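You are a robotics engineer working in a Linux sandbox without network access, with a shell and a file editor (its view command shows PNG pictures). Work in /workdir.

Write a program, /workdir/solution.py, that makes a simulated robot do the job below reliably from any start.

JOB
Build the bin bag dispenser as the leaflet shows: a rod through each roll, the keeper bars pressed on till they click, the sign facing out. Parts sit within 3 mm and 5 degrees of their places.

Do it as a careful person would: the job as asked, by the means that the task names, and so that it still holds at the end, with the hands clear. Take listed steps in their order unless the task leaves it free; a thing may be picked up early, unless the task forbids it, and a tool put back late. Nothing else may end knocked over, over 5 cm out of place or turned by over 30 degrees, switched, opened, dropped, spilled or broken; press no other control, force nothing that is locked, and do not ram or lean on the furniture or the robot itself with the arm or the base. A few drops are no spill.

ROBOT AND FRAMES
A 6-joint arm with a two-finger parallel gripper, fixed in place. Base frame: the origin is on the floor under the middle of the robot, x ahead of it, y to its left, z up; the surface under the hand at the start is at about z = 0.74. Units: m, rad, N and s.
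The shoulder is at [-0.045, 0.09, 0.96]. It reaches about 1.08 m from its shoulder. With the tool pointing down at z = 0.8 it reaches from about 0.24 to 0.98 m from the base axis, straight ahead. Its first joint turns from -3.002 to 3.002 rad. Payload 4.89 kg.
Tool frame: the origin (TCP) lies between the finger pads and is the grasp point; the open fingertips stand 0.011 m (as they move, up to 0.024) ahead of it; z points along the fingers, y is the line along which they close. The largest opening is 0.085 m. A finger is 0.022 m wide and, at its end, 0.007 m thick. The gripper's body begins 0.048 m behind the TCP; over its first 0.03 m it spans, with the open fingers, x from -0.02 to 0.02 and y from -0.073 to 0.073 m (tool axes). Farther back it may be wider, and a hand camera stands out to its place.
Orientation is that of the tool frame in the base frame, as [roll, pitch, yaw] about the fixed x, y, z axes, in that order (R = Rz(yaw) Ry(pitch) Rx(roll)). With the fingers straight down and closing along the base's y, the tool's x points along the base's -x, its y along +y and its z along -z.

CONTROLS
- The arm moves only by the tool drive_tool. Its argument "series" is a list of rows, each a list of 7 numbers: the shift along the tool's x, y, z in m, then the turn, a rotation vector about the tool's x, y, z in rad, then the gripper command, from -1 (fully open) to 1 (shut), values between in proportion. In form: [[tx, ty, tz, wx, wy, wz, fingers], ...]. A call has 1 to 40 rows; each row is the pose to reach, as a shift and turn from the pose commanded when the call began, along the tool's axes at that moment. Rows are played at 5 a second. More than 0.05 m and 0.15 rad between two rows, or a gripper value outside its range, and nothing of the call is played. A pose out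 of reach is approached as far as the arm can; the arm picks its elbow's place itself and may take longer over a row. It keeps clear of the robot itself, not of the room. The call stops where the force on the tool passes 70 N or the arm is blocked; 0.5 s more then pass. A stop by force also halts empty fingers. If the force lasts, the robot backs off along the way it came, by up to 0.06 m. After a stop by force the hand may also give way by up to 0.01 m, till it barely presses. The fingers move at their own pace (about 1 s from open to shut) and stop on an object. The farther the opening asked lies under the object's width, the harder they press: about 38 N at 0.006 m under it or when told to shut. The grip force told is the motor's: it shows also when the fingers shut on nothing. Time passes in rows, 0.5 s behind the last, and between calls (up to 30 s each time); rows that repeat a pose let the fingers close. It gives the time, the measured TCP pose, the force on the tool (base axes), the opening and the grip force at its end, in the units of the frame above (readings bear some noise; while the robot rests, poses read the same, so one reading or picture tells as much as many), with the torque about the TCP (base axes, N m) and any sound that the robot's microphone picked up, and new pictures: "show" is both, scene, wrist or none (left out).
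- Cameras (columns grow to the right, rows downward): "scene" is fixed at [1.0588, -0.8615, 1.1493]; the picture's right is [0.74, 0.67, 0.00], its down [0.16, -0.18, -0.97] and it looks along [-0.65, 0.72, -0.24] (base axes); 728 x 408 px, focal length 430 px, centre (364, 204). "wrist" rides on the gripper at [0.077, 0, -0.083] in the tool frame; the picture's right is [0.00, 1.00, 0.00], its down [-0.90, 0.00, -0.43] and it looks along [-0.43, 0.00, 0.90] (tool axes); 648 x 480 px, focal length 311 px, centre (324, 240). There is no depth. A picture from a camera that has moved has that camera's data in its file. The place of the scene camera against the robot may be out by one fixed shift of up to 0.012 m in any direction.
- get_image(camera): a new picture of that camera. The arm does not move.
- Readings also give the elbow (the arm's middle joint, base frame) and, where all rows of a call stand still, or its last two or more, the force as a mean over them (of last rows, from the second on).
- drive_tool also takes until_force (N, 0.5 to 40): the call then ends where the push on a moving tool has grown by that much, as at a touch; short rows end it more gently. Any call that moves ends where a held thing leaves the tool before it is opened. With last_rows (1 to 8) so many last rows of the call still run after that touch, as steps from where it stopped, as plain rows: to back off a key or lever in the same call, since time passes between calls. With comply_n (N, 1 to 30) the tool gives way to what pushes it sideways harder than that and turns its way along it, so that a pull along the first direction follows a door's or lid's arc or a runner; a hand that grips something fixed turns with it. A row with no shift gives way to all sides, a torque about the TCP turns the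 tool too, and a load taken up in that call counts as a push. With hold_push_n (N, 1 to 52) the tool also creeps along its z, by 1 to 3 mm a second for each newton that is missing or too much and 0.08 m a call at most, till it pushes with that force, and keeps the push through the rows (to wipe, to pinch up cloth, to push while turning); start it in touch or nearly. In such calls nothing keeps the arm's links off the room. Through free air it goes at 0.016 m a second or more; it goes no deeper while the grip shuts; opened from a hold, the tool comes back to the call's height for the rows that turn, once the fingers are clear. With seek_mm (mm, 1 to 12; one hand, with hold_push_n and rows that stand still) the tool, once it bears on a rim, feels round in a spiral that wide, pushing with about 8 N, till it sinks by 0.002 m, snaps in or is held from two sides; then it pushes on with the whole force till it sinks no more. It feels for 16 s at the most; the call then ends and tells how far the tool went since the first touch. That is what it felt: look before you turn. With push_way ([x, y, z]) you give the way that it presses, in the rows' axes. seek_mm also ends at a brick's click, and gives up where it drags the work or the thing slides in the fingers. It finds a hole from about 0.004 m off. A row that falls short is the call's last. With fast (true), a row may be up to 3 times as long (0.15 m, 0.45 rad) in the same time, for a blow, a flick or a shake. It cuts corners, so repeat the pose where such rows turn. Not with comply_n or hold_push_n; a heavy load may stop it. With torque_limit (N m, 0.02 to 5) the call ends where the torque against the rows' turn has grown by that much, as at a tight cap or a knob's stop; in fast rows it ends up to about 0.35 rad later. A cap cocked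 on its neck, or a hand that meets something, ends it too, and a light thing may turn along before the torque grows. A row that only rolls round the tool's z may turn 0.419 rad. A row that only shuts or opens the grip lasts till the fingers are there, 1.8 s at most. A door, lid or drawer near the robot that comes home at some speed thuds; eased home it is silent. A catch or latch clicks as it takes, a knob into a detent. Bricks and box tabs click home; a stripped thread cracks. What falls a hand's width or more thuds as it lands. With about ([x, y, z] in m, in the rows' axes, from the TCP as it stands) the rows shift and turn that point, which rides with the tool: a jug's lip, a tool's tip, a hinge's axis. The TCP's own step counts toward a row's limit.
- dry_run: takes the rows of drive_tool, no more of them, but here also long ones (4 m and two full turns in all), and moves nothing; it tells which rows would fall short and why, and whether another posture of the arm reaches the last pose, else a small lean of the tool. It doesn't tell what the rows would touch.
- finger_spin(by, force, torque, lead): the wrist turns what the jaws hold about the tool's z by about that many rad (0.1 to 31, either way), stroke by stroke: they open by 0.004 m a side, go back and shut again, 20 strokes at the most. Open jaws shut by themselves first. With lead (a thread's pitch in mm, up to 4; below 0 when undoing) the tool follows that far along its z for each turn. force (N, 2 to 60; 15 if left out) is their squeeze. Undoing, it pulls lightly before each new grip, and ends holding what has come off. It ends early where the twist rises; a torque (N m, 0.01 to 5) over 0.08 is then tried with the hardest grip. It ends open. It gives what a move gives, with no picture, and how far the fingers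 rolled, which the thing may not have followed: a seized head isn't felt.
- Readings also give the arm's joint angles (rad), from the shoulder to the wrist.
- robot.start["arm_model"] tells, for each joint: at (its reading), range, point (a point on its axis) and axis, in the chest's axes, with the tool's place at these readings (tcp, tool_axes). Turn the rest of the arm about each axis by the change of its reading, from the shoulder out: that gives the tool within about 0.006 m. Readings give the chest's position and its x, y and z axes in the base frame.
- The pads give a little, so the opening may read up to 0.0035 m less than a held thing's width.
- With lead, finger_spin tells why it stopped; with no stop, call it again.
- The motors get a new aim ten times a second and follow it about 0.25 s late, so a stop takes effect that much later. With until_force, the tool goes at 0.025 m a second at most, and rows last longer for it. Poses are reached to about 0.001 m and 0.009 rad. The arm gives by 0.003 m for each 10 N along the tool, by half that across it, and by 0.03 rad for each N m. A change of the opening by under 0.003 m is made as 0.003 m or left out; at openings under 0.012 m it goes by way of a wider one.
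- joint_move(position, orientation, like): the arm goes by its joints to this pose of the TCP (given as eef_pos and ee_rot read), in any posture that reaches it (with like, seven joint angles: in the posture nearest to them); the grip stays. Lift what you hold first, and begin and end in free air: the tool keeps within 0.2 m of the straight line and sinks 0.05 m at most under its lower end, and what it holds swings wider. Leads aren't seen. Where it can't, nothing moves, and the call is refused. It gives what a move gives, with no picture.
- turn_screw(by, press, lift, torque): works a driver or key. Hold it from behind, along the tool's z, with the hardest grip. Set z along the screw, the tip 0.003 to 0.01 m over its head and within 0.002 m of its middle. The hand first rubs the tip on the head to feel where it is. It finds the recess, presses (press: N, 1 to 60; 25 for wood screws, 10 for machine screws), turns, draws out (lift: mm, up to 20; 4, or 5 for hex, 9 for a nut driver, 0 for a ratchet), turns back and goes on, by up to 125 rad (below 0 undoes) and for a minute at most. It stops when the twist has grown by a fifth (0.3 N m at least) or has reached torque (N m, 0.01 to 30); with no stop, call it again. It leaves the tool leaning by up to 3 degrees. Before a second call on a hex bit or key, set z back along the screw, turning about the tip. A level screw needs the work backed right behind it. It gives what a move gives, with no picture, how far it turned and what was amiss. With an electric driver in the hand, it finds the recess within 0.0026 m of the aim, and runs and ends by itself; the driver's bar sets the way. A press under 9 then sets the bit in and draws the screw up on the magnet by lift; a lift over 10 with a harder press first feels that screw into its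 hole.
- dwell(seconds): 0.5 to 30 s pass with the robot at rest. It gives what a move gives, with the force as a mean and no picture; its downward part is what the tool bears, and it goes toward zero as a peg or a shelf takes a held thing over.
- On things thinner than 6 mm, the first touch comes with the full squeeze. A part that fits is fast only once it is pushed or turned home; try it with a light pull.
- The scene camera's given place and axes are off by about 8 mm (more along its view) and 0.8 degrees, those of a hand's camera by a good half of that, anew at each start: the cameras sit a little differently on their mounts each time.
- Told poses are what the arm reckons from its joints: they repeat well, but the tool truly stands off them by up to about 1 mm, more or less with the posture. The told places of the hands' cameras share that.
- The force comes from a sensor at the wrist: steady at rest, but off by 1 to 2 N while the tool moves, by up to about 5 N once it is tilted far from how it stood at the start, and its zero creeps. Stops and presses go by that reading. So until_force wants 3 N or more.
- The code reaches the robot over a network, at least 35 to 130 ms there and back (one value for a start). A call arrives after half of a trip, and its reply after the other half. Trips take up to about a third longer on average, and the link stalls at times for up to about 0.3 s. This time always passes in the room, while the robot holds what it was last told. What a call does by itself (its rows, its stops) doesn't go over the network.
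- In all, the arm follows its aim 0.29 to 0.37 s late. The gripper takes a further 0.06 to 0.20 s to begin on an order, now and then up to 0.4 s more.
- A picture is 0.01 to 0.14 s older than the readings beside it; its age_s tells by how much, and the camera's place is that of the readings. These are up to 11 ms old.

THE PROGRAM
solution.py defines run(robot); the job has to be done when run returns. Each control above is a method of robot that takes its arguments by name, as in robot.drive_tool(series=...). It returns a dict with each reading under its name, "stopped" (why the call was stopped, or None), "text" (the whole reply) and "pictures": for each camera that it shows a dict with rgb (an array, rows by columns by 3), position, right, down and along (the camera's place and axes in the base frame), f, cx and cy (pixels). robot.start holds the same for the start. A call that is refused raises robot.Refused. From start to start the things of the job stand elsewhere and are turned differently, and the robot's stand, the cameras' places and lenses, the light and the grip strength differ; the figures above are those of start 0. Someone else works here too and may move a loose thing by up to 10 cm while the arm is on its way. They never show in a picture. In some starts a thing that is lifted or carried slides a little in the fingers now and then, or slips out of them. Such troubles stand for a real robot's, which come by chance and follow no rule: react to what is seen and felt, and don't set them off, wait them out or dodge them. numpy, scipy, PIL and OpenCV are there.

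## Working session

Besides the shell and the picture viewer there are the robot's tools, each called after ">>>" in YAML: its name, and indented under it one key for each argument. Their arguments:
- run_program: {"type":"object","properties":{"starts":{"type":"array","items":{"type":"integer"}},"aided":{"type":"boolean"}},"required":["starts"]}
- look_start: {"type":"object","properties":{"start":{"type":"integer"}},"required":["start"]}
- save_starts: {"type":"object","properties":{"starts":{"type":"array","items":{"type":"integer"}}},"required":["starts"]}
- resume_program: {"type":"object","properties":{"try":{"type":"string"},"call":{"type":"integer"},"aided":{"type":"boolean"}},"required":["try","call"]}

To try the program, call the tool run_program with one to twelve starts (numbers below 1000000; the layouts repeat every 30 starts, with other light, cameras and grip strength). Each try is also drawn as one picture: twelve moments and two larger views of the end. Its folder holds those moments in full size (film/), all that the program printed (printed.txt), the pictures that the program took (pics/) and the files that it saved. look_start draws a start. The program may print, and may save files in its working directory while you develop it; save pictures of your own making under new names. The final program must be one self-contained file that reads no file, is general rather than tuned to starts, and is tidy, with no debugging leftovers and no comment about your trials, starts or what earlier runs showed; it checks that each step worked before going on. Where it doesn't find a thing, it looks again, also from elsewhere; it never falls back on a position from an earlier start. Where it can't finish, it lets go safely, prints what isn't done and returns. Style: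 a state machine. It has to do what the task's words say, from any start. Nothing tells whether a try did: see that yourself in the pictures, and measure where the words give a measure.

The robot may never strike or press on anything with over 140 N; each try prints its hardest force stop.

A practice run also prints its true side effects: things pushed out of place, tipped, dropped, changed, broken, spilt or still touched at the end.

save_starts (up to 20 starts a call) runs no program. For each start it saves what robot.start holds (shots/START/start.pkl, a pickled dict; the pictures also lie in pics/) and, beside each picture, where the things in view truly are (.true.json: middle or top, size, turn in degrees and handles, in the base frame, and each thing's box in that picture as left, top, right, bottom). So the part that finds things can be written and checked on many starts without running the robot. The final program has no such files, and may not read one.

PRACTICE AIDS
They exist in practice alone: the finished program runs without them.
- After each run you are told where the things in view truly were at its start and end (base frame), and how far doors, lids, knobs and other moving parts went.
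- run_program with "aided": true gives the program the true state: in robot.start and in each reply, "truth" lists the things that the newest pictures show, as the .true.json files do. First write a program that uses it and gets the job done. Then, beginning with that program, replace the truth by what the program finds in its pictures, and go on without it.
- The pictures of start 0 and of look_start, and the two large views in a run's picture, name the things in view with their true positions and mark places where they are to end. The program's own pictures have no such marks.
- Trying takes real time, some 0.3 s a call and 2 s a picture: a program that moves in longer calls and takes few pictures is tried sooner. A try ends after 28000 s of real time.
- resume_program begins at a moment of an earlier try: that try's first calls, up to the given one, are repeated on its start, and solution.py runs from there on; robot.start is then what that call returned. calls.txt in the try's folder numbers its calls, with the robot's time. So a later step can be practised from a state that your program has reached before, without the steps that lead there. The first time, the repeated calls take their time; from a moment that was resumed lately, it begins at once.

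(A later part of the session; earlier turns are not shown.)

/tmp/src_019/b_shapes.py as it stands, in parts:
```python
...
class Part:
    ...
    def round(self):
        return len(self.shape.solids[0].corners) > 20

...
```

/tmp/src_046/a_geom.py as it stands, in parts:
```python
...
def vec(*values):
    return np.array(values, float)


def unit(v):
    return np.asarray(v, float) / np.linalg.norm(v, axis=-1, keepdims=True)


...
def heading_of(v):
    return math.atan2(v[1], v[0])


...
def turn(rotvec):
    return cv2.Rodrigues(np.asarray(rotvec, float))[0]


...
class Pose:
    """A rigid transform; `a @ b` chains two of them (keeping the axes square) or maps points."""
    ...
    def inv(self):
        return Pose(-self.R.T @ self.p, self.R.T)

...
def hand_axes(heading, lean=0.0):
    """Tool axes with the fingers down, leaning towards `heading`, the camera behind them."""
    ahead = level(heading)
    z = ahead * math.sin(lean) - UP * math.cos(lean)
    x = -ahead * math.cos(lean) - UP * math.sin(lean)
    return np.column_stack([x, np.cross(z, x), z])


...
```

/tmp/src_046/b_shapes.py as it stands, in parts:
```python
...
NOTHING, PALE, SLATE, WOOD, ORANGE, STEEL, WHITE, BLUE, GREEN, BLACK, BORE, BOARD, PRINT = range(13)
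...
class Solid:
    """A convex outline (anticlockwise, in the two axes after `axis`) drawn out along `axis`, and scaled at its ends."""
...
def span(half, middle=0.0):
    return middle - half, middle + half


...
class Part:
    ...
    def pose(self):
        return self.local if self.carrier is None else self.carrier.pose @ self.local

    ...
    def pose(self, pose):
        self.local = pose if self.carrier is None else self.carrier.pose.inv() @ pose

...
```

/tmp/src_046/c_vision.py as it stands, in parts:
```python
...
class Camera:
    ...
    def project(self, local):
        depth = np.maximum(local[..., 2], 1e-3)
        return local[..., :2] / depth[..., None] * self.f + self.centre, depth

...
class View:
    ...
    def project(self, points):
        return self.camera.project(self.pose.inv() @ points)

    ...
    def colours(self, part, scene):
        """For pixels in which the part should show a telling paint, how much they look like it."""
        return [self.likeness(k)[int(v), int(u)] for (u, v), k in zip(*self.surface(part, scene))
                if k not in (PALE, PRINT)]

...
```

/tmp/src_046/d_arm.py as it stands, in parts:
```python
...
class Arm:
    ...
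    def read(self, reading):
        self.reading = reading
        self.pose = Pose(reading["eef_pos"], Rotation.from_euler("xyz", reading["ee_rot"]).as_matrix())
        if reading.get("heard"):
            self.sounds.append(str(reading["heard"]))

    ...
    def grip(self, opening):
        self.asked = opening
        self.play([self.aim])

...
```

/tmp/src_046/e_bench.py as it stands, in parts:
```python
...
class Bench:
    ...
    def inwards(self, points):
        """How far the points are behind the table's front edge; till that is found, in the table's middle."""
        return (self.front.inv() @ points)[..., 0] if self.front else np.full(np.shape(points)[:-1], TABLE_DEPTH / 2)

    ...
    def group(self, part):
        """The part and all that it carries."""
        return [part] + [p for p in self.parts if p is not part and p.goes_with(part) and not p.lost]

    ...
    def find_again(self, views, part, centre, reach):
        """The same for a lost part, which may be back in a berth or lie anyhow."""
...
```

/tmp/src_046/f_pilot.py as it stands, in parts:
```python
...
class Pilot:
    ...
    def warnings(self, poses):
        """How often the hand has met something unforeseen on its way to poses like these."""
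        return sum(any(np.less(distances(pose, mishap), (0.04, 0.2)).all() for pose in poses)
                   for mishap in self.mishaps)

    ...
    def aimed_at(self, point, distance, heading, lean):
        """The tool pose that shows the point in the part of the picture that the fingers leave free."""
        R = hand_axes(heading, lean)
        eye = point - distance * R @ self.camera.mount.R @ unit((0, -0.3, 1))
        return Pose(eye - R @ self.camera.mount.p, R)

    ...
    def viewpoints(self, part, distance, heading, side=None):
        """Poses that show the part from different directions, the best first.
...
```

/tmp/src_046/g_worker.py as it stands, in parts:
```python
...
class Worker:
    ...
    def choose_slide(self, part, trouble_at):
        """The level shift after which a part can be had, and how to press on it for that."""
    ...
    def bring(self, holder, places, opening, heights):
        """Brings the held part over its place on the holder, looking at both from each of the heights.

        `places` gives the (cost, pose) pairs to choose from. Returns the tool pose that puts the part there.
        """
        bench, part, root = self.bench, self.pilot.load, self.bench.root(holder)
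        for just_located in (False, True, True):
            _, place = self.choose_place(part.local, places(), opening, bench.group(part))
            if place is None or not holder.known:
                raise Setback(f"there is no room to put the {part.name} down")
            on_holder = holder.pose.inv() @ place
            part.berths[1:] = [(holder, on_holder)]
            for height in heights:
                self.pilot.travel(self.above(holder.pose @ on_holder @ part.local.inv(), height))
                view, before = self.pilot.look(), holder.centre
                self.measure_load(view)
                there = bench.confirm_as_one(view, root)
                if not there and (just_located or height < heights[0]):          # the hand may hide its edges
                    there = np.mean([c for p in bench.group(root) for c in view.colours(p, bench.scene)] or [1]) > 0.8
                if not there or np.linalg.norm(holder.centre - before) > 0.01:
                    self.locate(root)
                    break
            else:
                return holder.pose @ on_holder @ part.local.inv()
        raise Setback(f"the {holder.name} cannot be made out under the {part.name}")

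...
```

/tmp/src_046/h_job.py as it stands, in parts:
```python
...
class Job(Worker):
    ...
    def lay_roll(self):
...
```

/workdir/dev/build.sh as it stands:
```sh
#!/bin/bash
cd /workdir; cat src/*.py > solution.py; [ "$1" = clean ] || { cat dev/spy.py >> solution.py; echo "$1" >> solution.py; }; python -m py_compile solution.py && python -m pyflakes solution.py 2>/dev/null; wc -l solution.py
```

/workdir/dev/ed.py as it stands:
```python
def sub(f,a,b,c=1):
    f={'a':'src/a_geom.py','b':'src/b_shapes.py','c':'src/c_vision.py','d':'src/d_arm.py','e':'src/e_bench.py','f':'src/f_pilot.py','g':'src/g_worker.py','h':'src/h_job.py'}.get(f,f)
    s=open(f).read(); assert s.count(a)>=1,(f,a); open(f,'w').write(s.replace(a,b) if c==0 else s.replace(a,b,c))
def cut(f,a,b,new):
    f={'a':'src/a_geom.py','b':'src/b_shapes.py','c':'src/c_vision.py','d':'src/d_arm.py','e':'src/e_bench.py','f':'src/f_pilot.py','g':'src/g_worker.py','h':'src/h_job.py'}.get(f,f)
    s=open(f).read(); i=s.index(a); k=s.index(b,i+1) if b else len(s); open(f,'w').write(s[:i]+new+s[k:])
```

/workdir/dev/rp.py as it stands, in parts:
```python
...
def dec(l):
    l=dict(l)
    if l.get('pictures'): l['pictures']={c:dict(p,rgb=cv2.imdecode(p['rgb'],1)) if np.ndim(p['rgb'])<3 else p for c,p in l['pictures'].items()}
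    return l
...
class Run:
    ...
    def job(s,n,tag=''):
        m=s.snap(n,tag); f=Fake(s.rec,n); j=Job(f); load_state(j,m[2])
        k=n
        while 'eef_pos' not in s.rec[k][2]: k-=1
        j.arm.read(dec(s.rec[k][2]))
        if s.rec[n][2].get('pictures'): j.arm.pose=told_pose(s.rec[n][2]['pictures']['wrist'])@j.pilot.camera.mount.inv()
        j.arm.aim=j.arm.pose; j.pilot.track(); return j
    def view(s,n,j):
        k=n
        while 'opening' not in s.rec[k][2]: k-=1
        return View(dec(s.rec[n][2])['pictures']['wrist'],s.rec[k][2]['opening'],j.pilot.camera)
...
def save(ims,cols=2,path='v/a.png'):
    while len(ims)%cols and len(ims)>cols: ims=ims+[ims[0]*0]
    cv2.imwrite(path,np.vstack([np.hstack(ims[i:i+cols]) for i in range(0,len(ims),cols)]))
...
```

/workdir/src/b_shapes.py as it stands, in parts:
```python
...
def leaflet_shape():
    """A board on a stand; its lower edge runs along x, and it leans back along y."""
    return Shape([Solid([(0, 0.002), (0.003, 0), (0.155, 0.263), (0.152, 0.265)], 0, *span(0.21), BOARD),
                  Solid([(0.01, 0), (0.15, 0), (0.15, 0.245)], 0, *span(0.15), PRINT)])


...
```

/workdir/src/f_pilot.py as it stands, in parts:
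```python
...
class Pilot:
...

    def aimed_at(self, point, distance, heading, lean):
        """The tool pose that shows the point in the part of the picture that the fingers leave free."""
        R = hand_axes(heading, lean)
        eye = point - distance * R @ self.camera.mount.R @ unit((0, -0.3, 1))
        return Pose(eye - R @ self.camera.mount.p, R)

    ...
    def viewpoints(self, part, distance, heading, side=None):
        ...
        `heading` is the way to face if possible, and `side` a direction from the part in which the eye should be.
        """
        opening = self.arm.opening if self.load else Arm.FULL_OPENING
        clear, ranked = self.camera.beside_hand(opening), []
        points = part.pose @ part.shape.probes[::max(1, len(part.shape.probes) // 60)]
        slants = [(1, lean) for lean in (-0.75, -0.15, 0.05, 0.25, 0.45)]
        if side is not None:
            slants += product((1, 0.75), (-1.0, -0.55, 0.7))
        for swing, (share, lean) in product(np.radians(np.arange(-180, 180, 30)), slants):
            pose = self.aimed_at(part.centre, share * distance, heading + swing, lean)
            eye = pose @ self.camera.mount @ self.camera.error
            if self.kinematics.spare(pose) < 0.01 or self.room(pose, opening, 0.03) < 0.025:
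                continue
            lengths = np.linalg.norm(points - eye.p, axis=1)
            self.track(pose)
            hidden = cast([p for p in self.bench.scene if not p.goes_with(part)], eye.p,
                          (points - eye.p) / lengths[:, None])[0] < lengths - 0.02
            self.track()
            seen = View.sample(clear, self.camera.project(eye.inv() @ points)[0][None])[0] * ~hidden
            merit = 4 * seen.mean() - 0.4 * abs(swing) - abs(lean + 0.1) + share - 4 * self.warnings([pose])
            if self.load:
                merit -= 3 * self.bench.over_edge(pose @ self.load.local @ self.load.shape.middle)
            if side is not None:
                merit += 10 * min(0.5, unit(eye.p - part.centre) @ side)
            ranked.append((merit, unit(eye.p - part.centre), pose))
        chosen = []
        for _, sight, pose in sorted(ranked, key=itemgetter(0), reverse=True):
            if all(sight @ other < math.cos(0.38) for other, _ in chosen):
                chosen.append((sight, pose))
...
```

```bash
cd /workdir && cat > /tmp/t6.py <<'E'
exec(open('dev/rp.py').read())
r=Run('46_202'); j=r.job(361,'fallen'); b=j.bench
ims=[]
L=b.leaflet.pose
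c=[]
for n in range(353,520):
    if r.rec[n][2].get('pictures'):
        v=r.view(n,j); e=L.inv()@v.pose.p
        px,d=v.project((L@vec(-0.1,0.12,0.03))[None])
        if 60<px[0,0]<590 and 40<px[0,1]<400 and abs(e[0])>0.3: c.append((n,e.round(2)))
print(c[:12])
for n,e in c[:4]:
    v=r.view(n,j); im=dec(r.rec[n][2])['pictures']['wrist']['rgb'][:,:,::-1].copy(); im=cv2.resize(im,None,fx=2,fy=2,interpolation=cv2.INTER_CUBIC)
    for x in np.arange(-0.2,0.21,0.05):
        for y in np.arange(0,0.21,0.05):
            q=v.project((L@vec(x,y,0.003))[None])[0][0]*2+0.5; cv2.circle(im,tuple(int(a) for a in q),2,(0,0,255) if abs(x)>0.01 else (255,0,0),-1)
    q=v.project((L@vec(-0.1,0.12,0.05))[None])[0][0]*2
    x,y=int(np.clip(q[0]-300,0,im.shape[1]-600)),int(np.clip(q[1]-250,0,im.shape[0]-500))
    ims.append(im[y:y+500,x:x+600].copy())
save(ims)
E
python /tmp/t6.py
```

```text
[(355, array([-0.47, -0.04,  0.38])), (363, array([-0.47, -0.12,  0.49])), (387, array([-0.47, -0.04,  0.38])), (395, array([-0.47, -0.12,  0.49])), (419, array([-0.47, -0.04,  0.38])), (427, array([-0.47, -0.12,  0.49])), (451, array([-0.47, -0.04,  0.38])), (459, array([-0.47, -0.12,  0.49])), (483, array([-0.47, -0.04,  0.38])), (491, array([-0.47, -0.12,  0.49])), (515, array([-0.47, -0.04,  0.38]))]
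```

View /workdir/v/a.png

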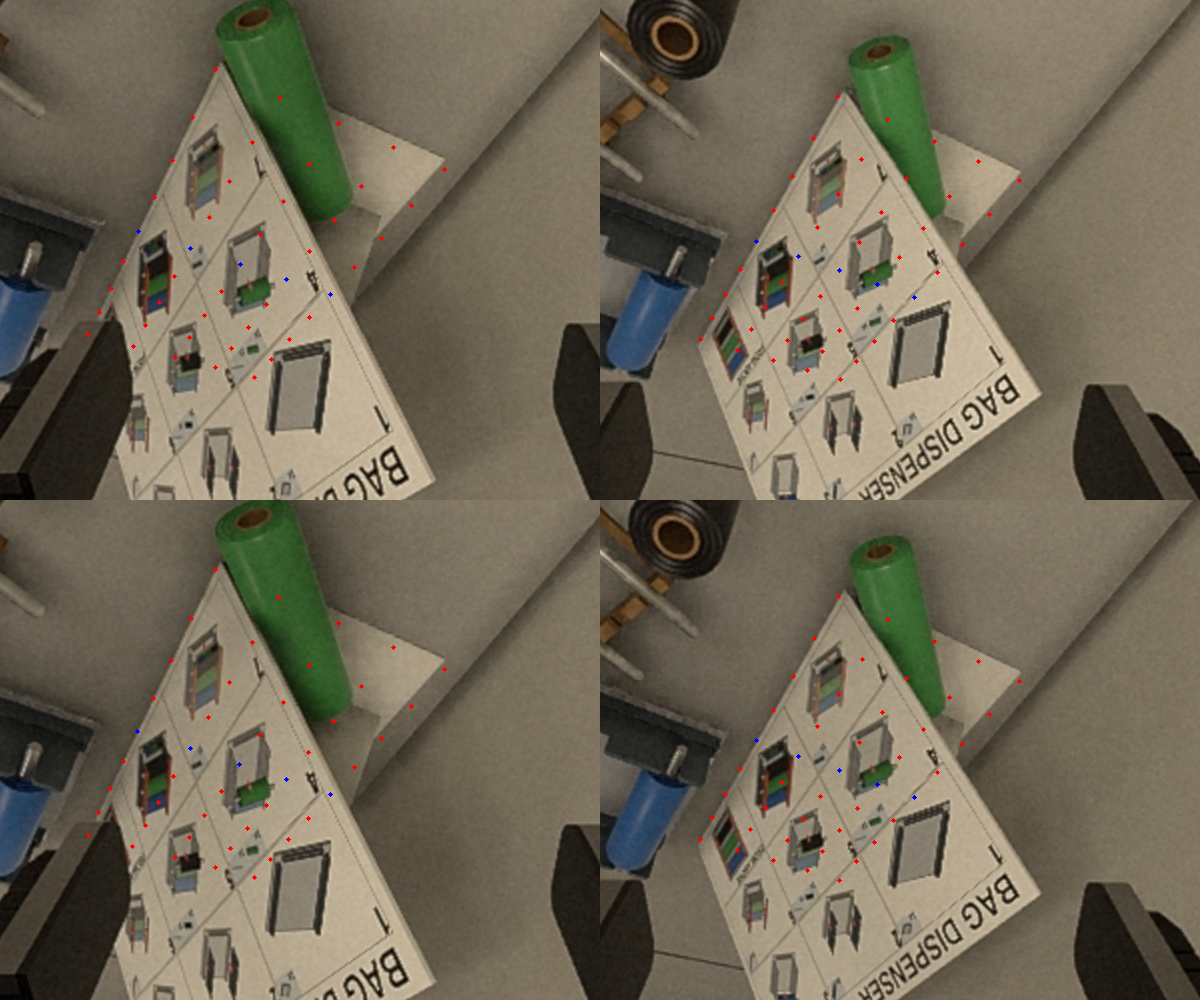

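```bash
cd /workdir && cat > /tmp/e1.py <<'E'
exec(open('dev/ed.py').read())
sub('b','''Solid([(0.01, 0), (0.15, 0), (0.15, 0.245)], 0, *span(0.15), PRINT)''','''Solid([(0.01, 0), (0.19, 0), (0.15, 0.245)], 0, *span(0.1), PRINT)''')
sub('f','''    def aimed_at(self, point, distance, heading, lean):
        """The tool pose that shows the point in the part of the picture that the fingers leave free."""
        R = hand_axes(heading, lean)
        eye = point - distance * R @ self.camera.mount.R @ unit((0, -0.3, 1))
''','''    def aimed_at(self, point, distance, heading, lean, aside=0.0):
        """The tool pose that shows the point in the part of the picture that the fingers leave free."""
        R = hand_axes(heading, lean)
        eye = point - distance * R @ self.camera.mount.R @ unit((aside, -0.3, 1))
''')
sub('f','''        for swing, (share, lean) in product(np.radians(np.arange(-180, 180, 30)), slants):
            pose = self.aimed_at(part.centre, share * distance, heading + swing, lean)
''','''        asides = (0, 0.65, -0.65) if self.load in self.bench.rolls else (0,)        # a held roll hides the middle
        for swing, (share, lean), aside in product(np.radians(np.arange(-180, 180, 30)), slants, asides):
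            pose = self.aimed_at(part.centre, share * distance, heading + swing, lean, aside)
''')
sub('f','''            merit = 4 * seen.mean() - 0.4 * abs(swing) - abs(lean + 0.1) + share - 4 * self.warnings([pose])
''','''            merit = 4 * seen.mean() - 0.4 * abs(swing) - abs(lean + 0.1) - abs(aside) + share
            merit -= 4 * self.warnings([pose])
''')
sub('g','''                    there = np.mean([c for p in bench.group(root) for c in view.colours(p, bench.scene)] or [1]) > 0.8
''','''                    there = sum(0.8 - alike for p in bench.group(root) for alike in view.colours(p, bench.scene)) < 40
''')
sub('g','''# the hand may hide its edges''','''# the load may hide most of it''')
E
python /tmp/e1.py; dev/build.sh; cat > /tmp/t5.py <<'E'
exec(open('dev/rp.py').read())
r=Run('46_202'); j=r.job(361,'fallen'); b=j.bench; p=b.rolls[1]
vs=[r.view(n,j) for n in (355,357,359,361)]
p.lost=True
print(b.find_again(vs,p,p.centre,0.22),p.centre,p.carrier.name)
vp=j.pilot.viewpoints(p,0.4,heading_of(p.centre)); print([(q.p.round(2),q.R[:,2].round(2)) for q in vp[:3]])
j.locate=lambda *a,**k: None
def take(part,grip): print('grip',(part.pose.inv()@grip.pose).p.round(3),grip.pose.R[:,2].round(2)); raise Stop
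j.take=take
j.done.update(b.plates+b.rolls[:1])
t0=time.time()
try: j.lay_roll()
except HemmedIn as e:
    print('hemmed',time.time()-t0)
    try: print(j.choose_slide(e.part,e.trouble)[0],time.time()-t0)
    except Setback as e: print(e,time.time()-t0)
except Stop: print(time.time()-t0)
r=Run('46_208'); j=r.job(224,'one'); b=j.bench
t0=time.time(); vp=j.pilot.viewpoints(b.rack,0.34,heading_of(b.rack.centre)); print(time.time()-t0)
for q in vp[:3]:
    eye=q@j.pilot.camera.mount; print(q.p.round(2),j.pilot.camera.project(eye.inv()@b.rack.centre)[0])
E
python /tmp/t5.py
```

```text
2909 solution.py
True [0.39905806 0.70905679 0.76853901] heap
[(array([0.29, 0.77, 1.06]), array([ 0.38, -0.21, -0.9 ])), (array([0.4 , 0.71, 1.08]), array([ 0.05,  0.  , -1.  ])), (array([0.29, 0.65, 1.06]), array([ 0.37,  0.22, -0.9 ]))]
grip [0.001 0.068 0.009] [ 0. -0. -1.]
0.6530294418334961
0.8334133625030518
[0.81 0.11 0.95] [525.39 146.32]
[0.68 0.45 0.95] [121.61 146.32]
[0.56 0.39 0.95] [121.61 146.32]
```

```bash
cd /workdir && cat > /tmp/t7.py <<'E'
exec(open('dev/rp.py').read())
for k in ('181','187','193','199','202','208'):
    r=Run('46_'+k)
    for m in r.models:
        if m[1]=='load':
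            n=m[0]
            if n+1<len(r.rec) and r.rec[n+1][0]=='drive_tool' and len(r.rec[n+1][1]['series'])>8 and 'until_force' not in r.rec[n+1][1]:
                j=r.job(n,'load'); p=j.pilot.load; P=j.arm.pose
                rows=r.rec[n+1][1]['series']; ps=[P@Pose(q[:3],turn(q[3:6])) for q in rows]
                low=[((q@p.local@p.shape.corners)[:,2].min()-0.74) for q in ps]; inw=[j.bench.inwards(q@p.local@p.shape.middle) for q in ps]
                print(k,n,p.name,len(rows),'top %.2f'%(max(q.p[2] for q in ps)-0.74),'low max %.2f mean %.2f'%(max(low),np.mean(low)),'inwards min %.2f'%min(inw))
E
python /tmp/t7.py; sed -n 1,171p src/d_arm.py
```

```text
181 56 side plate 14 top 0.20 low max 0.13 mean 0.13 inwards min 0.23
187 34 side plate 13 top 0.20 low max 0.13 mean 0.12 inwards min 0.17
187 78 blue roll 13 top 0.27 low max 0.18 mean 0.14 inwards min 0.10
187 102 blue roll 16 top 0.20 low max 0.16 mean 0.12 inwards min 0.13
187 121 rod 13 top 0.27 low max 0.17 mean 0.14 inwards min 0.22
187 181 blue roll 12 top 0.19 low max 0.15 mean 0.13 inwards min 0.12
187 205 blue roll 14 top 0.19 low max 0.16 mean 0.14 inwards min 0.11
187 242 blue roll 15 top 0.20 low max 0.16 mean 0.14 inwards min 0.11
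187 278 green roll 25 top 0.27 low max 0.24 mean 0.17 inwards min 0.23
187 297 rod 35 top 0.29 low max 0.17 mean 0.13 inwards min 0.21
187 333 green roll 15 top 0.20 low max 0.16 mean 0.13 inwards min 0.18
193 34 side plate 18 top 0.20 low max 0.13 mean 0.13 inwards min 0.16
193 56 side plate 18 top 0.20 low max 0.13 mean 0.13 inwards min 0.05
193 102 blue roll 26 top 0.20 low max 0.17 mean 0.16 inwards min 0.16
193 125 rod 14 top 0.27 low max 0.16 mean 0.14 inwards min 0.20
193 149 rod 10 top 0.29 low max 0.17 mean 0.14 inwards min 0.22
193 185 blue roll 9 top 0.20 low max 0.16 mean 0.13 inwards min 0.14
193 223 green roll 32 top 0.35 low max 0.32 mean 0.23 inwards min 0.11
193 242 rod 18 top 0.29 low max 0.16 mean 0.14 inwards min 0.21
193 278 green roll 9 top 0.20 low max 0.16 mean 0.14 inwards min 0.15
199 62 side plate 14 top 0.20 low max 0.13 mean 0.13 inwards min 0.26
199 84 blue roll 12 top 0.35 low max 0.24 mean 0.19 inwards min 0.08
199 108 blue roll 14 top 0.19 low max 0.16 mean 0.13 inwards min 0.26
199 153 rod 17 top 0.29 low max 0.16 mean 0.13 inwards min 0.28
199 189 blue roll 13 top 0.20 low max 0.16 mean 0.13 inwards min 0.27
199 227 green roll 23 top 0.27 low max 0.24 mean 0.17 inwards min 0.19
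199 246 rod 17 top 0.29 low max 0.17 mean 0.14 inwards min 0.25
199 282 green roll 15 top 0.20 low max 0.16 mean 0.13 inwards min 0.25
202 62 side plate 14 top 0.20 low max 0.13 mean 0.12 inwards min 0.15
202 138 blue roll 22 top 0.19 low max 0.16 mean 0.13 inwards min 0.07
202 273 rod 19 top 0.29 low max 0.18 mean 0.14 inwards min 0.10
202 309 blue roll 14 top 0.20 low max 0.16 mean 0.13 inwards min 0.15
202 351 green roll 40 top 0.42 low max 0.39 mean 0.30 inwards min 0.13
208 56 side plate 15 top 0.20 low max 0.13 mean 0.13 inwards min 0.17
208 78 blue roll 12 top 0.27 low max 0.15 mean 0.13 inwards min 0.06
208 102 blue roll 21 top 0.19 low max 0.16 mean 0.13 inwards min 0.13
208 162 rod 21 top 0.29 low max 0.22 mean 0.18 inwards min 0.17
208 198 blue roll 10 top 0.19 low max 0.15 mean 0.13 inwards min 0.17
208 222 blue roll 18 top 0.19 low max 0.16 mean 0.14 inwards min 0.17
208 301 blue roll 18 top 0.19 low max 0.16 mean 0.14 inwards min 0.17
208 380 blue roll 21 top 0.20 low max 0.17 mean 0.15 inwards min 0.17
208 459 blue roll 21 top 0.20 low max 0.17 mean 0.15 inwards min 0.17
208 510 blue roll 21 top 0.20 low max 0.17 mean 0.15 inwards min 0.17


# ---------------------------------------------------------------- the arm

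class Setback(Exception):
    """A step did not work as it should."""


class Kinematics:
    """The arm in its elbow-up posture: what it reaches, and where its links are then."""

    UPPER, FORE, SIDE, WRIST, TOOL = 0.425, 0.392, 0.134, 0.1, 0.242
    LINK_RADIUS = 0.06
    MAST = (-0.17, -0.16)
    ROLL_LIMIT = 2.99

    def __init__(self, start):
        self.origin = vec(*start["chest position"]) + (0.06, 0.0, 0.0)

    def solve(self, pose):
        """Returns the last joint's angle, the reach to spare and the joints from the elbow on."""
        z = pose.R[:, 2]
        wrist = pose.p - self.TOOL * z - self.origin
        swing = heading_of(wrist) - math.asin(min(1.0, self.SIDE / max(math.hypot(*wrist[:2]), 1e-6)))
        out, side = level(swing), level(swing + math.pi / 2)
        link = unit(np.cross(z, side))
        roll = math.atan2(np.cross(-link, pose.R[:, 0]) @ z, -link @ pose.R[:, 0])
        fore_end = wrist - self.WRIST * link - self.SIDE * side
        reach = np.linalg.norm(fore_end)
        lift = math.atan2(fore_end[2], fore_end @ out) + math.acos(
            min(1.0, (reach ** 2 + self.UPPER ** 2 - self.FORE ** 2) / (2 * reach * self.UPPER)))
        elbow = self.UPPER * (out * math.cos(lift) + UP * math.sin(lift))
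        camera = pose.p + 0.08 * pose.R[:, 0] - 0.1 * z
        spare = min(self.UPPER + self.FORE - 0.006 - reach, reach - 0.17, fore_end @ out - 0.08,
                    0.85 - abs(z @ side), (self.ROLL_LIMIT - abs(roll)) / 8,
                    *(math.dist(point[:2], self.MAST) - 0.13 for point in (elbow, elbow + self.SIDE * side)),
                    *(math.dist(point[:2], self.origin[:2]) - 0.23 for point in (pose.p, camera)))
        joints = [elbow, fore_end, wrist - self.WRIST * link, wrist, wrist + 0.06 * z]
        return roll, spare, np.array(joints) + self.origin

    def spare(self, pose):
        return self.solve(pose)[1]

    def links(self, pose):
        joints = self.solve(pose)[2]
        return np.linspace(joints[:-1], joints[1:], 9).reshape(-1, 3)

    def with_roll(self, p, z, roll):
        """The pose at `p` that points along `z` with the last joint at `roll`."""
        x = unit(np.cross(level(heading_of(p) + math.pi / 2), z) + 1e-9)
        pose = Pose(p, np.column_stack([x, np.cross(z, x), z]))
        return pose @ Pose(R=turn(UP * (roll - self.solve(pose)[0])))

    def drawn_in(self, pose):
        """The pose shifted level, towards the middle of the arm's range, till the arm reaches it with ease."""
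        wrist = pose.p - self.TOOL * pose.R[:, 2] - self.origin
        way = level(heading_of(wrist)) * np.sign(0.5 - math.hypot(*wrist[:2]))
        roll = np.clip(self.solve(pose)[0], 0.06 - self.ROLL_LIMIT, self.ROLL_LIMIT - 0.06)
        for distance in np.arange(0, 0.3, 0.01):
            drawn = self.with_roll(pose.p + way * distance, pose.R[:, 2], roll) if distance else pose
            if self.spare(drawn) > 0.006:
                return drawn
        return pose

    def sweep(self, a, b, shortcut=0.0):
        """A way from a to b that swings round the arm's foot and turns the last joint within its range.

        Halfway, it is nearer to the foot by `shortcut`.
        """
        def polar(pose):
            wrist = pose.p - self.TOOL * pose.R[:, 2] - self.origin
            azimuth = heading_of(wrist)
            return np.r_[azimuth, math.hypot(*wrist[:2]), pose.p[2], self.solve(pose)[0],
                         turn(-UP * azimuth) @ pose.R[:, 2]]

        first, last = polar(a), polar(b)

        def way(s):
            azimuth, radius, height, roll, *z = first + s * (last - first)
            z = turn(UP * azimuth) @ unit(z)
            wrist = self.origin + level(azimuth) * (radius - shortcut * math.sin(math.pi * s))
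            return self.with_roll(np.r_[(wrist + self.TOOL * z)[:2], height], z, roll)

        return way


def straight(a, b):
    swing = rotvec_of(a.R.T @ b.R)
    return lambda s: Pose(a.p + s * (b.p - a.p), a.R @ turn(s * swing))


def distances(a, b):
    return np.linalg.norm(b.p - a.p), np.linalg.norm(rotvec_of(a.R.T @ b.R))


def steps(way, length=0.04):
    """Poses along a way, after its start, near enough to each other to be rows."""
    count = 1
    while True:
        poses = [way(k / count) for k in range(count + 1)]
        excess = (np.array([distances(a, b) for a, b in zip(poses, poses[1:])]) / (length, 0.14)).max()
        if excess <= 1 or count > 200:
            return poses[1:]
        count = math.ceil(count * min(excess, 8))


class Arm:
    """Drives the tool through poses given in the base frame; `aim` is the pose that was last commanded."""

    FULL_OPENING = 0.085

    def __init__(self, robot):
        self.robot, self.sounds = robot, []
        self.read(robot.start)
        self.aim, self.asked = self.pose, self.opening

    def read(self, reading):
        self.reading = reading
        self.pose = Pose(reading["eef_pos"], Rotation.from_euler("xyz", reading["ee_rot"]).as_matrix())
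        if reading.get("heard"):
            self.sounds.append(str(reading["heard"]))

    @property
    def opening(self):
        return self.reading["opening"]

    @property
    def force(self):
        return vec(*self.reading["ft_force"])

    def picture(self):
        return (self.reading.get("pictures") or {}).get("wrist") or \
            self.robot.get_image(camera="wrist")["pictures"]["wrist"]

    def play(self, poses, **options):
        """One call; tells whether all of its rows were played."""
        fingers = float(np.clip(1 - 2 * self.asked / self.FULL_OPENING, -1, 1))
        rows = [[*q.p.tolist(), *rotvec_of(q.R).tolist(), fingers] for q in (self.aim.inv() @ p for p in poses)]
        held = self.opening if self.asked == 0 and self.reading["gripper_force"] > 10 else 0.0
        try:
            self.read(self.robot.drive_tool(series=rows, **options))
        except self.robot.Refused as refusal:
            raise Setback(f"a move was refused ({refusal})") from refusal
        arrived = not self.reading["stopped"] and not any(key.startswith("out of reach") for key in self.reading)
        if arrived:
            self.aim = straight(poses[-1], self.pose)(0.25 if np.linalg.norm(self.force) < 3 else 0.0)
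        else:
            line = [straight(a, b)(s) for a, b in zip([self.aim] + poses, poses) for s in np.linspace(0, 1, 21)]
            self.aim = min(line, key=lambda pose: np.dot(distances(pose, self.pose), (1, 0.05)))
            if distances(self.aim, self.pose)[0] > 0.005:
                self.aim = self.pose
        if held > 0.002 and self.opening < 0.4 * held:
            raise Setback("the part has slipped out of the fingers")
        return arrived

    def grip(self, opening):
        self.asked = opening
        self.play([self.aim])

    def follow(self, poses, rest=2, **options):
        rows = [row for a, b in zip([self.aim] + poses, poses) for row in steps(straight(a, b), 0.045)]
        rows += poses[-1:] * rest
        return all(self.play(rows[first:first + 40], **options) for first in range(0, len(rows), 40))

    def move(self, goal, length=0.02, **options):
        if not self.follow(steps(straight(self.aim, goal), length), **options):
            raise Setback("the arm was held up on its way")

    def feel(self, goal, force, length=0.004):
        """Goes slowly towards the pose; tells whether it got there without meeting that force."""
        return self.follow(steps(straight(self.aim, goal), length), rest=0, until_force=force)
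```

```bash
cd /workdir && cat > /tmp/e1.py <<'E'
exec(open('dev/ed.py').read())
sub('d','''        if held > 0.002 and self.opening < 0.4 * held:
''','''        if held > 0.002 and (self.opening < 0.4 * held or "left the tool" in str(self.reading["stopped"])):
''')
E
python /tmp/e1.py; dev/build.sh "ONLY=lambda j,p: p not in j.bench.keepers and p is not j.bench.sign and p is not j.bench.rolls[2]" && python dev/resume.py 46_202:385 46_208:210; cat dev/resume.py
```

```text
2909 solution.py
runs/046_start202 (385, '== LAY')
runs/046_start208 (210, '== LAY')
"""dev/resume.py RUN:CALL ... : appends the states at those calls to solution.py"""
exec(open('dev/rp.py').read())
out={}
for a in sys.argv[1:]:
    k,n=a.split(':'); r=Run(k); m=r.snap(int(n),'=='); i=m[0]
    while 'eef_pos' not in r.rec[i][2]: i-=1
    print(r.dir,m[:2]); out[tuple(r.rec[i][2]['eef_pos'])]=m[2]
open('solution.py','a').write('RESUME=%r\n'%out)
```

>>> resume_program:
  try: "046_start202"
  call: 385
  aided: true

```text
start 202: the program ran to its end; ended at 1206 s after 107 calls; force stops 0; side effects: none; picture: runs/047_start202/film.png
truly, at the start (base frame, m): dispenser base middle [0.443, 0.33, 0.752], turned -50.0 degrees; side plate middle [0.527, 0.182, 0.779], turned -48.0 degrees; side plate middle [0.557, 0.149, 0.779], turned -48.0 degrees; rod middle [0.256, 0.502, 0.76], turned -50.0 degrees; black bag roll middle [0.205, 0.636, 0.822], turned -65.0 degrees; rod middle [0.282, 0.471, 0.76], turned -50.0 degrees; green bag roll middle [0.341, 0.79, 0.822], turned 119.0 degrees; rod middle [0.308, 0.441, 0.76], turned -50.0 degrees; blue bag roll middle [0.08, 0.567, 0.822], turned 80.0 degrees; colour sign middle [0.587, 0.116, 0.764], turned -138.0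 degrees; keeper bar middle [0.636, 0.069, 0.748], turned -56.0 degrees; keeper bar middle [0.725, 0.013, 0.748], turned 164.0 degrees; plate rack middle [0.557, 0.149, 0.75], turned -48.0 degrees
truly, at the end (base frame, m): dispenser base middle [0.444, 0.33, 0.752], turned -50.0 degrees; side plate middle [0.512, 0.264, 0.781], turned -50.0 degrees; side plate middle [0.39, 0.41, 0.781], turned -50.0 degrees; rod middle [0.228, 0.5, 0.76], turned -72.0 degrees; black bag roll middle [0.205, 0.636, 0.822], turned -65.0 degrees; rod middle [0.507, 0.382, 0.796], turned 40.0 degrees; green bag roll middle [0.453, 0.337, 0.792], turned -140.0 degrees; rod middle [0.452, 0.337, 0.796], turned -140.0 degrees; blue bag roll middle [0.508, 0.382, 0.792], turned -140.0 degrees; colour sign middle [0.587, 0.115, 0.764], turned -138.0 degrees; keeper bar middle [0.636, 0.069, 0.748], turned -56.0 degrees; keeper bar middle [0.725, 0.013, 0.748], turned 164.0 degrees; plate rack middle [0.557, 0.149, 0.75], turned -48.0 degrees; dispenser leaflet middle [0.559, 0.551, 0.873], turned -37.0 degrees
Setback while trying to lay a roll in the rack: the green roll has not been found.
Not done: black roll, keeper bar, keeper bar.
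```

>>> resume_program:
  try: "046_start208"
  call: 210
  aided: true

```text
start 208: the program ran to its end; ended at 1159 s after 284 calls; force stops 0; side effects: bd rod1 was dropped, not set down; bd roll blue was dropped, not set down; picture: runs/048_start208/film.png
truly, at the start (base frame, m): dispenser base middle [0.572, 0.463, 0.752], turned -51.0 degrees; side plate middle [0.653, 0.29, 0.779], turned -41.0 degrees; side plate middle [0.687, 0.26, 0.779], turned -41.0 degrees; rod middle [0.336, 0.582, 0.76], turned -37.0 degrees; black bag roll middle [0.459, 0.699, 0.822], turned 146.0 degrees; rod middle [0.368, 0.558, 0.76], turned -37.0 degrees; green bag roll middle [0.51, 0.829, 0.822], turned 131.0 degrees; rod middle [0.4, 0.534, 0.76], turned -37.0 degrees; blue bag roll middle [0.166, 0.644, 0.822], turned 64.0 degrees; colour sign middle [0.721, 0.231, 0.764], turned -131.0 degrees; keeper bar middle [0.766, 0.195, 0.748], turned -48.0 degrees; keeper bar middle [0.789, 0.119, 0.748], turned -48.0 degrees; slide clicker middle [0.124, 0.76, 0.749], turned -49.0 degrees; rod rest middle [0.369, 0.557, 0.751], turned 53.0 degrees
truly, at the end (base frame, m): dispenser base middle [0.572, 0.463, 0.752], turned -51.0 degrees; side plate middle [0.639, 0.395, 0.781], turned -51.0 degrees; side plate middle [0.521, 0.543, 0.781], turned -51.0 degrees; rod middle [0.636, 0.514, 0.796], turned 39.0 degrees; black bag roll middle [0.456, 0.701, 0.822], turned 151.0 degrees; rod middle [0.509, 0.654, 0.785], turned -150.0 degrees; green bag roll middle [0.579, 0.468, 0.792], turned 39.0 degrees; rod middle [0.579, 0.47, 0.796], turned 39.0 degrees; blue bag roll middle [0.635, 0.515, 0.792], turned -141.0 degrees; colour sign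 middle [0.718, 0.233, 0.764], turned -132.0 degrees; keeper bar middle [0.766, 0.195, 0.748], turned -48.0 degrees; keeper bar middle [0.789, 0.119, 0.748], turned -48.0 degrees; dispenser leaflet middle [0.762, 0.636, 0.873], turned -44.0 degrees; plate rack middle [0.685, 0.262, 0.75], turned -42.0 degrees; rod rest middle [0.369, 0.558, 0.751], turned 53.0 degrees
Setback while trying to hang the roll in its notches: there is no rod in the blue roll.
Not done: black roll, keeper bar, keeper bar.
```

```bash
cd /workdir; dev/lg 47 | cut -c1-150 | head -32; echo; dev/lg 48 | grep -v "seen#\|load#\|one#\|pushed" | cut -c1-150 | head -70
```

```text
== LAY 0 t 0 cpu 1
!! the green roll has not been found
  find#8 green roll False  [0.    0.    0.823]
  seen#8 leaflet True 85/79/69 err [0.2, 0.1, 0.0] tilt 0
  fallen#8 green roll True heap [0.399 0.709 0.769] [ 0.17 -0.01  0.99] err [0.2, -1.0, 0.6] tilt 90
== LAY 8 t 960.5 cpu 15
  seen#12 green roll True 91/99/94 err [0.0, -1.3, 0.2] tilt 90
  grip green roll [0.002 0.068 0.009] [ 0.01 -0.   -1.  ] cpu 16
  one#14 green roll True [0.91, 0.75, 0.96] err [0.4, -0.7, 0.1] tilt 90
    .16 t=989.5 8r 7 [0.3304, 0.715, 0.776] F[-0.6, -0.7, 0.0] o=0.07
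  load#20 green roll 87/66/93 [-68.1, 0.9, 8.6] pitch -1.2 slope 0.6 err [0.1, 0.3, 0.1] tilt 90
  load#22 green roll 85/75/91 [-68.3, 0.6, 13.4] pitch -4.4 slope 3.1 err [-0.1, 0.7, 1.5] tilt 94
  one#22 plate rack True [0.92, 0.95, 0.94] err [0.3, 0.3, 0.5] tilt 0
    .24 t=1018.5 11r 4.5 [0.5947, 0.2121, 0.7917] F[-0.6, -0.9, -0.6] o=0.05 TOUCH 11
  seen#29 plate rack True 87/100/81 err [0.9, 0.6, 0.5] tilt 0
  seen#29 green roll True 97/100/98 err [0.9, 0.5, 0.3] tilt 90
== THREAD 29 t 1028.1 cpu 29
  seen#31 rod rest True 64/72/67 err [0.2, -0.8, 0.5] tilt 0
  one#33 rod rest True [0.66, 0.74, 0.94] err [0.6, -0.3, 0.5] tilt 0
    .35 t=1041.6 8r 7 [0.2104, 0.4098, 0.7786] F[-0.3, -0.2, 0.3] o=0.0216
  load#39 rod 58/57/98 [-33.0, 0.3, 35.3] pitch 24.9 slope 0.6 err [-0.4, 0.4, 0.7] tilt 90
  seen#41 plate rack True 73/100/77 err [0.8, 0.6, 0.5] tilt 0
  seen#41 green roll True 100/100/96 err [0.9, 0.5, 0.3] tilt 90
  load#44 rod 89/85/99 [-33.1, 0.2, 35.6] pitch 24.9 slope 0.0 err [-0.0, 0.4, -0.2] tilt 90
  load#46 rod 87/78/99 [-33.2, 0.3, 35.9] pitch 24.8 slope 0.1 err [0.3, -0.6, -0.3] tilt 90
    .48 t=1067.7 8r 6 [0.7088, 0.3129, 0.801] F[-0.3, -0.3, -1.1] o=0.0116
  pushed False
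    .50 t=1070.4 9r 6 [0.6832, 0.2892, 0.8004] F[-0.5, -0.4, -0.7] o=0.0116
  pushed False
    .52 t=1075.2 19r 8 [0.6273, 0.2381, 0.8007] F[-0.4, -0.3, -1.3] o=0.0116
== CENTRE 55 t 1079.5 cpu 35
  seen#57 plate rack True 82/95/82 err [0.9, 0.4, 0.5] tilt 0

== LAY 0 t 0 cpu 1
  grip blue roll [-0.001  0.     0.009] [ 0.18 -0.4  -0.9 ] cpu 2
    .8 t=517.2 8r 7 [0.6367, 0.4869, 0.8158] F[-0.4, -0.3, -0.1] o=0.0704
    .20 t=557.2 11r 4.5 [0.6703, 0.2758, 0.7912] F[0.3, 0.0, -0.7] o=0.0512 TOUCH 11
== CENTRE 25 t 563.2 cpu 26
    .29 t=571.5 11r 4 [0.7951, 0.4171, 0.79] F[-0.2, -0.1, 1.2] o=0.0
    .30 t=575.4 16r 8 [0.7548, 0.3715, 0.7905] F[0.2, 0.0, 0.5] o=0.0
  pushrod#33 True at -0.4
    .37 t=590.6 11r 4 [0.5438, 0.1325, 0.7911] F[0.3, -0.5, 1.3] o=0.0
    .38 t=594.5 16r 8 [0.5842, 0.1778, 0.7909] F[-0.1, 0.1, 0.3] o=0.0
  pushrod#41 True at 0.0
== HANG 43 t 604.2 cpu 29
  grip blue roll [0.    0.    0.012] [ 0.  0. -1.] cpu 30
    .49 t=613.5 8r 7 [0.6696, 0.2751, 0.7948] F[0.1, 0.0, 0.5] o=0.062
    .59 t=651.3 9r 5 [0.6354, 0.5139, 0.808] F[0.0, -0.3, -0.6] o=0.0512
    .60 t=653.3 7r 4 [0.6356, 0.5137, 0.7948] F[0.7, -0.6, -0.6] o=0.0512
!! there is no rod in the blue roll
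  fallen#71 rod False blue roll [0.575 0.456 1.125] [-0.03 -0.34  0.94] err [161.2, -188.9, 293.1] tilt 112
  fallen#79 rod False blue roll [0.557 0.441 1.254] [-0.01 -0.1   1.  ] err [167.2, -140.6, 454.7] tilt 112
  fallen#95 rod False blue roll [0.741 0.064 1.146] [-0.   -0.3   0.95] err [-498.1, -399.3, 278.0] tilt 90
== LAY 95 t 728.7 cpu 73
    .99 t=752.9 11r 4.5 [0.6697, 0.2753, 0.7953] F[0.4, -0.4, -0.3] o=0.0512 TOUCH 11
== THREAD 104 t 758.9 cpu 85
    .110 t=770.2 8r 7 [0.3108, 0.5431, 0.7788] F[1.6, -0.6, 2.1] o=0.022
    .123 t=793.7 8r 6 [0.5207, 0.1085, 0.8008] F[1.1, -0.8, 1.1] o=0.012
    .125 t=796.2 9r 6 [0.5439, 0.1351, 0.8011] F[1.4, -0.4, 0.6] o=0.012
    .127 t=801.0 20r 8 [0.5944, 0.1921, 0.8002] F[0.9, -0.5, 1.1] o=0.012
== CENTRE 130 t 804.9 cpu 91
    .134 t=817.9 10r 4 [0.5245, 0.111, 0.7911] F[0.6, -0.1, 0.5] o=0.0
    .135 t=823.2 23r 8 [0.583, 0.1787, 0.7905] F[-0.1, -0.2, 0.5] o=0.0
  pushrod#138 True at 0.2
== HANG 140 t 832.9 cpu 93
  grip blue roll [0.    0.    0.012] [ 0.  0. -1.] cpu 94
    .146 t=842.0 8r 7 [0.6683, 0.276, 0.7948] F[0.1, -0.2, 0.1] o=0.062
    .156 t=872.0 9r 5 [0.6351, 0.5136, 0.8086] F[0.3, -0.3, -0.4] o=0.0512
    .157 t=873.4 7r 4 [0.6354, 0.5138, 0.8058] F[0.3, -0.2, -1.0] o=0.0512 TOUCH 5
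== TRIM 160 t 877.8 cpu 112
    .164 t=889.1 10r 4 [0.5474, 0.6255, 0.8089] F[0.0, -0.3, 0.9] o=0.0
    .165 t=890.6 4r 8 [0.555, 0.6147, 0.8087] F[0.3, -0.2, 0.3] o=0.0
  pushrod#168 True at -1.0
    .170 t=904.3 10r 4 [0.7244, 0.4029, 0.8093] F[0.0, 0.0, 0.8] o=0.0
    .171 t=905.7 4r 8 [0.7172, 0.4129, 0.8092] F[0.5, -0.4, 0.6] o=0.0
  pushrod#174 True at -1.1
== LAY 176 t 913.5 cpu 114
  grip green roll [ 0.002 -0.055 -0.005] [-0.26  0.71 -0.66] cpu 117
    .182 t=928.9 8r 7 [0.5126, 0.8226, 0.8779] F[2.3, -0.9, 2.4] o=0.07
    .190 t=953.8 11r 4.5 [0.6186, 0.2205, 0.7893] F[1.9, -0.6, 1.2] o=0.0512 TOUCH 11
== THREAD 195 t 961.7 cpu 127
    .201 t=972.9 8r 7 [0.3716, 0.4984, 0.7792] F[1.0, 0.1, 1.7] o=0.0224
    .214 t=995.6 8r 6 [0.5072, 0.0957, 0.8004] F[1.3, -0.3, 1.2] o=0.012
    .216 t=998.1 9r 6 [0.531, 0.1215, 0.8] F[0.6, -0.4, 1.6] o=0.012
    .218 t=1002.9 20r 8 [0.5811, 0.179, 0.8006] F[1.0, -0.7, 1.6] o=0.012
== CENTRE 221 t 1006.8 cpu 133
    .225 t=1019.8 10r 4 [0.5101, 0.0987, 0.7909] F[-0.2, -0.2, 0.6] o=0.0
    .226 t=1025.1 23r 8 [0.5691, 0.1647, 0.7904] F[-0.6, -0.2, 0.8] o=0.0
  pushrod#229 True at -0.1
== HANG 231 t 1034.7 cpu 135
  grip green roll [0.    0.    0.012] [ 0.  0. -1.] cpu 136
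    .237 t=1043.6 8r 7 [0.6549, 0.2622, 0.7946] F[0.2, 0.1, 0.9] o=0.0624
    .247 t=1087.5 9r 5 [0.5781, 0.4693, 0.8097] F[-0.4, -0.3, -0.8] o=0.0504
    .248 t=1089.1 7r 4 [0.5783, 0.4696, 0.805] F[0.1, 0.4, -0.6] o=0.0504 TOUCH 5
== TRIM 251 t 1092.8 cpu 167
    .255 t=1104.5 11r 4 [0.4907, 0.5805, 0.8095] F[0.1, 0.4, 0.5] o=0.0
    .256 t=1105.9 4r 8 [0.4985, 0.5701, 0.8096] F[-0.2, -0.2, 0.6] o=0.0
  pushrod#259 True at -1.1
    .261 t=1119.8 11r 4 [0.6685, 0.3582, 0.8091] F[0.1, -0.3, 0.9] o=0.0
    .262 t=1121.2 4r 8 [0.6605, 0.3677, 0.8096] F[0.3, -0.2, 0.9] o=0.0
  pushrod#265 True at -1.6
  grip green roll [0.    0.    0.015] [-0.  0. -1.] cpu 170
    .271 t=1138.4 8r 7 [0.5771, 0.4704, 0.8076] F[0.2, 0.2, 1.1] o=0.06
```

```bash
cd /workdir && cat > /tmp/t8.py <<'E'
exec(open('dev/rp.py').read())
r=Run('47')
for n,(name,kw,l) in enumerate(r.rec[:32]):
    for t in l.get('truth') or []:
        if 'leaflet' in t['name']: print(n,t['centre'],t['yaw'],end=' | ')
print()
for n in range(16,23): print(n,r.rec[n][2].get('eef_pos'),r.rec[n][2].get('ft_force'))
r=Run('48'); j=r.job(71,'fallen'); ims=[]
for n in range(61,96):
    if r.rec[n][2].get('pictures'):
        v=r.view(n,j); q,d=v.project(vec(0.509,0.654,0.785)[None])
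        if 30<q[0,0]<620 and 30<q[0,1]<450:
            im=dec(r.rec[n][2])['pictures']['wrist']['rgb'][:,:,::-1].copy(); x,y=int(np.clip(q[0,0]-150,0,348)),int(np.clip(q[0,1]-150,0,180))
            im=im[y:y+300,x:x+300].copy(); cv2.putText(im,str(n),(5,18),0,0.6,(0,255,255),2); ims.append(im)
print(len(ims)); save(ims[:12],4)
E
python /tmp/t8.py
```

```text
3 [0.562, 0.581, 0.873] -48.0 | 4 [0.562, 0.581, 0.873] -48.0 | 5 [0.562, 0.581, 0.873] -48.0 | 6 [0.562, 0.581, 0.873] -48.0 | 7 [0.562, 0.581, 0.873] -48.0 | 8 [0.562, 0.581, 0.873] -48.0 | 9 [0.562, 0.581, 0.873] -48.0 | 10 [0.562, 0.581, 0.873] -48.0 | 11 [0.562, 0.581, 0.873] -48.0 | 12 [0.562, 0.581, 0.873] -48.0 | 13 [0.562, 0.581, 0.873] -48.0 | 14 [0.562, 0.581, 0.873] -48.0 | 15 [0.562, 0.581, 0.873] -48.0 | 16 [0.562, 0.581, 0.873] -48.0 | 17 [0.562, 0.581, 0.873] -48.0 | 18 [0.559, 0.574, 0.873] -46.0 | 19 [0.556, 0.568, 0.873] -45.0 | 20 [0.556, 0.568, 0.873] -45.0 | 21 [0.559, 0.551, 0.873] -37.0 | 22 [0.559, 0.551, 0.873] -37.0 | 23 [0.559, 0.551, 0.873] -37.0 | 24 [0.559, 0.551, 0.873] -37.0 | 25 [0.559, 0.551, 0.873] -37.0 | 26 [0.559, 0.551, 0.873] -37.0 | 27 [0.559, 0.551, 0.873] -37.0 | 28 [0.559, 0.551, 0.873] -37.0 | 29 [0.559, 0.551, 0.873] -37.0 | 30 [0.559, 0.551, 0.873] -37.0 | 31 [0.559, 0.551, 0.873] -37.0 | 
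16 [0.3304, 0.715, 0.776] [-0.6, -0.7, 0.0]
17 [0.3304, 0.715, 0.7762] [-0.3, -0.6, 0.4]
18 [0.3301, 0.7149, 0.8063] [-0.6, -0.2, -1.9]
19 [0.3307, 0.7154, 0.836] [-1.0, -0.4, -2.1]
20 None None
21 [0.5939, 0.2114, 0.9305] [-0.8, -0.5, -1.6]
22 None None
10
```

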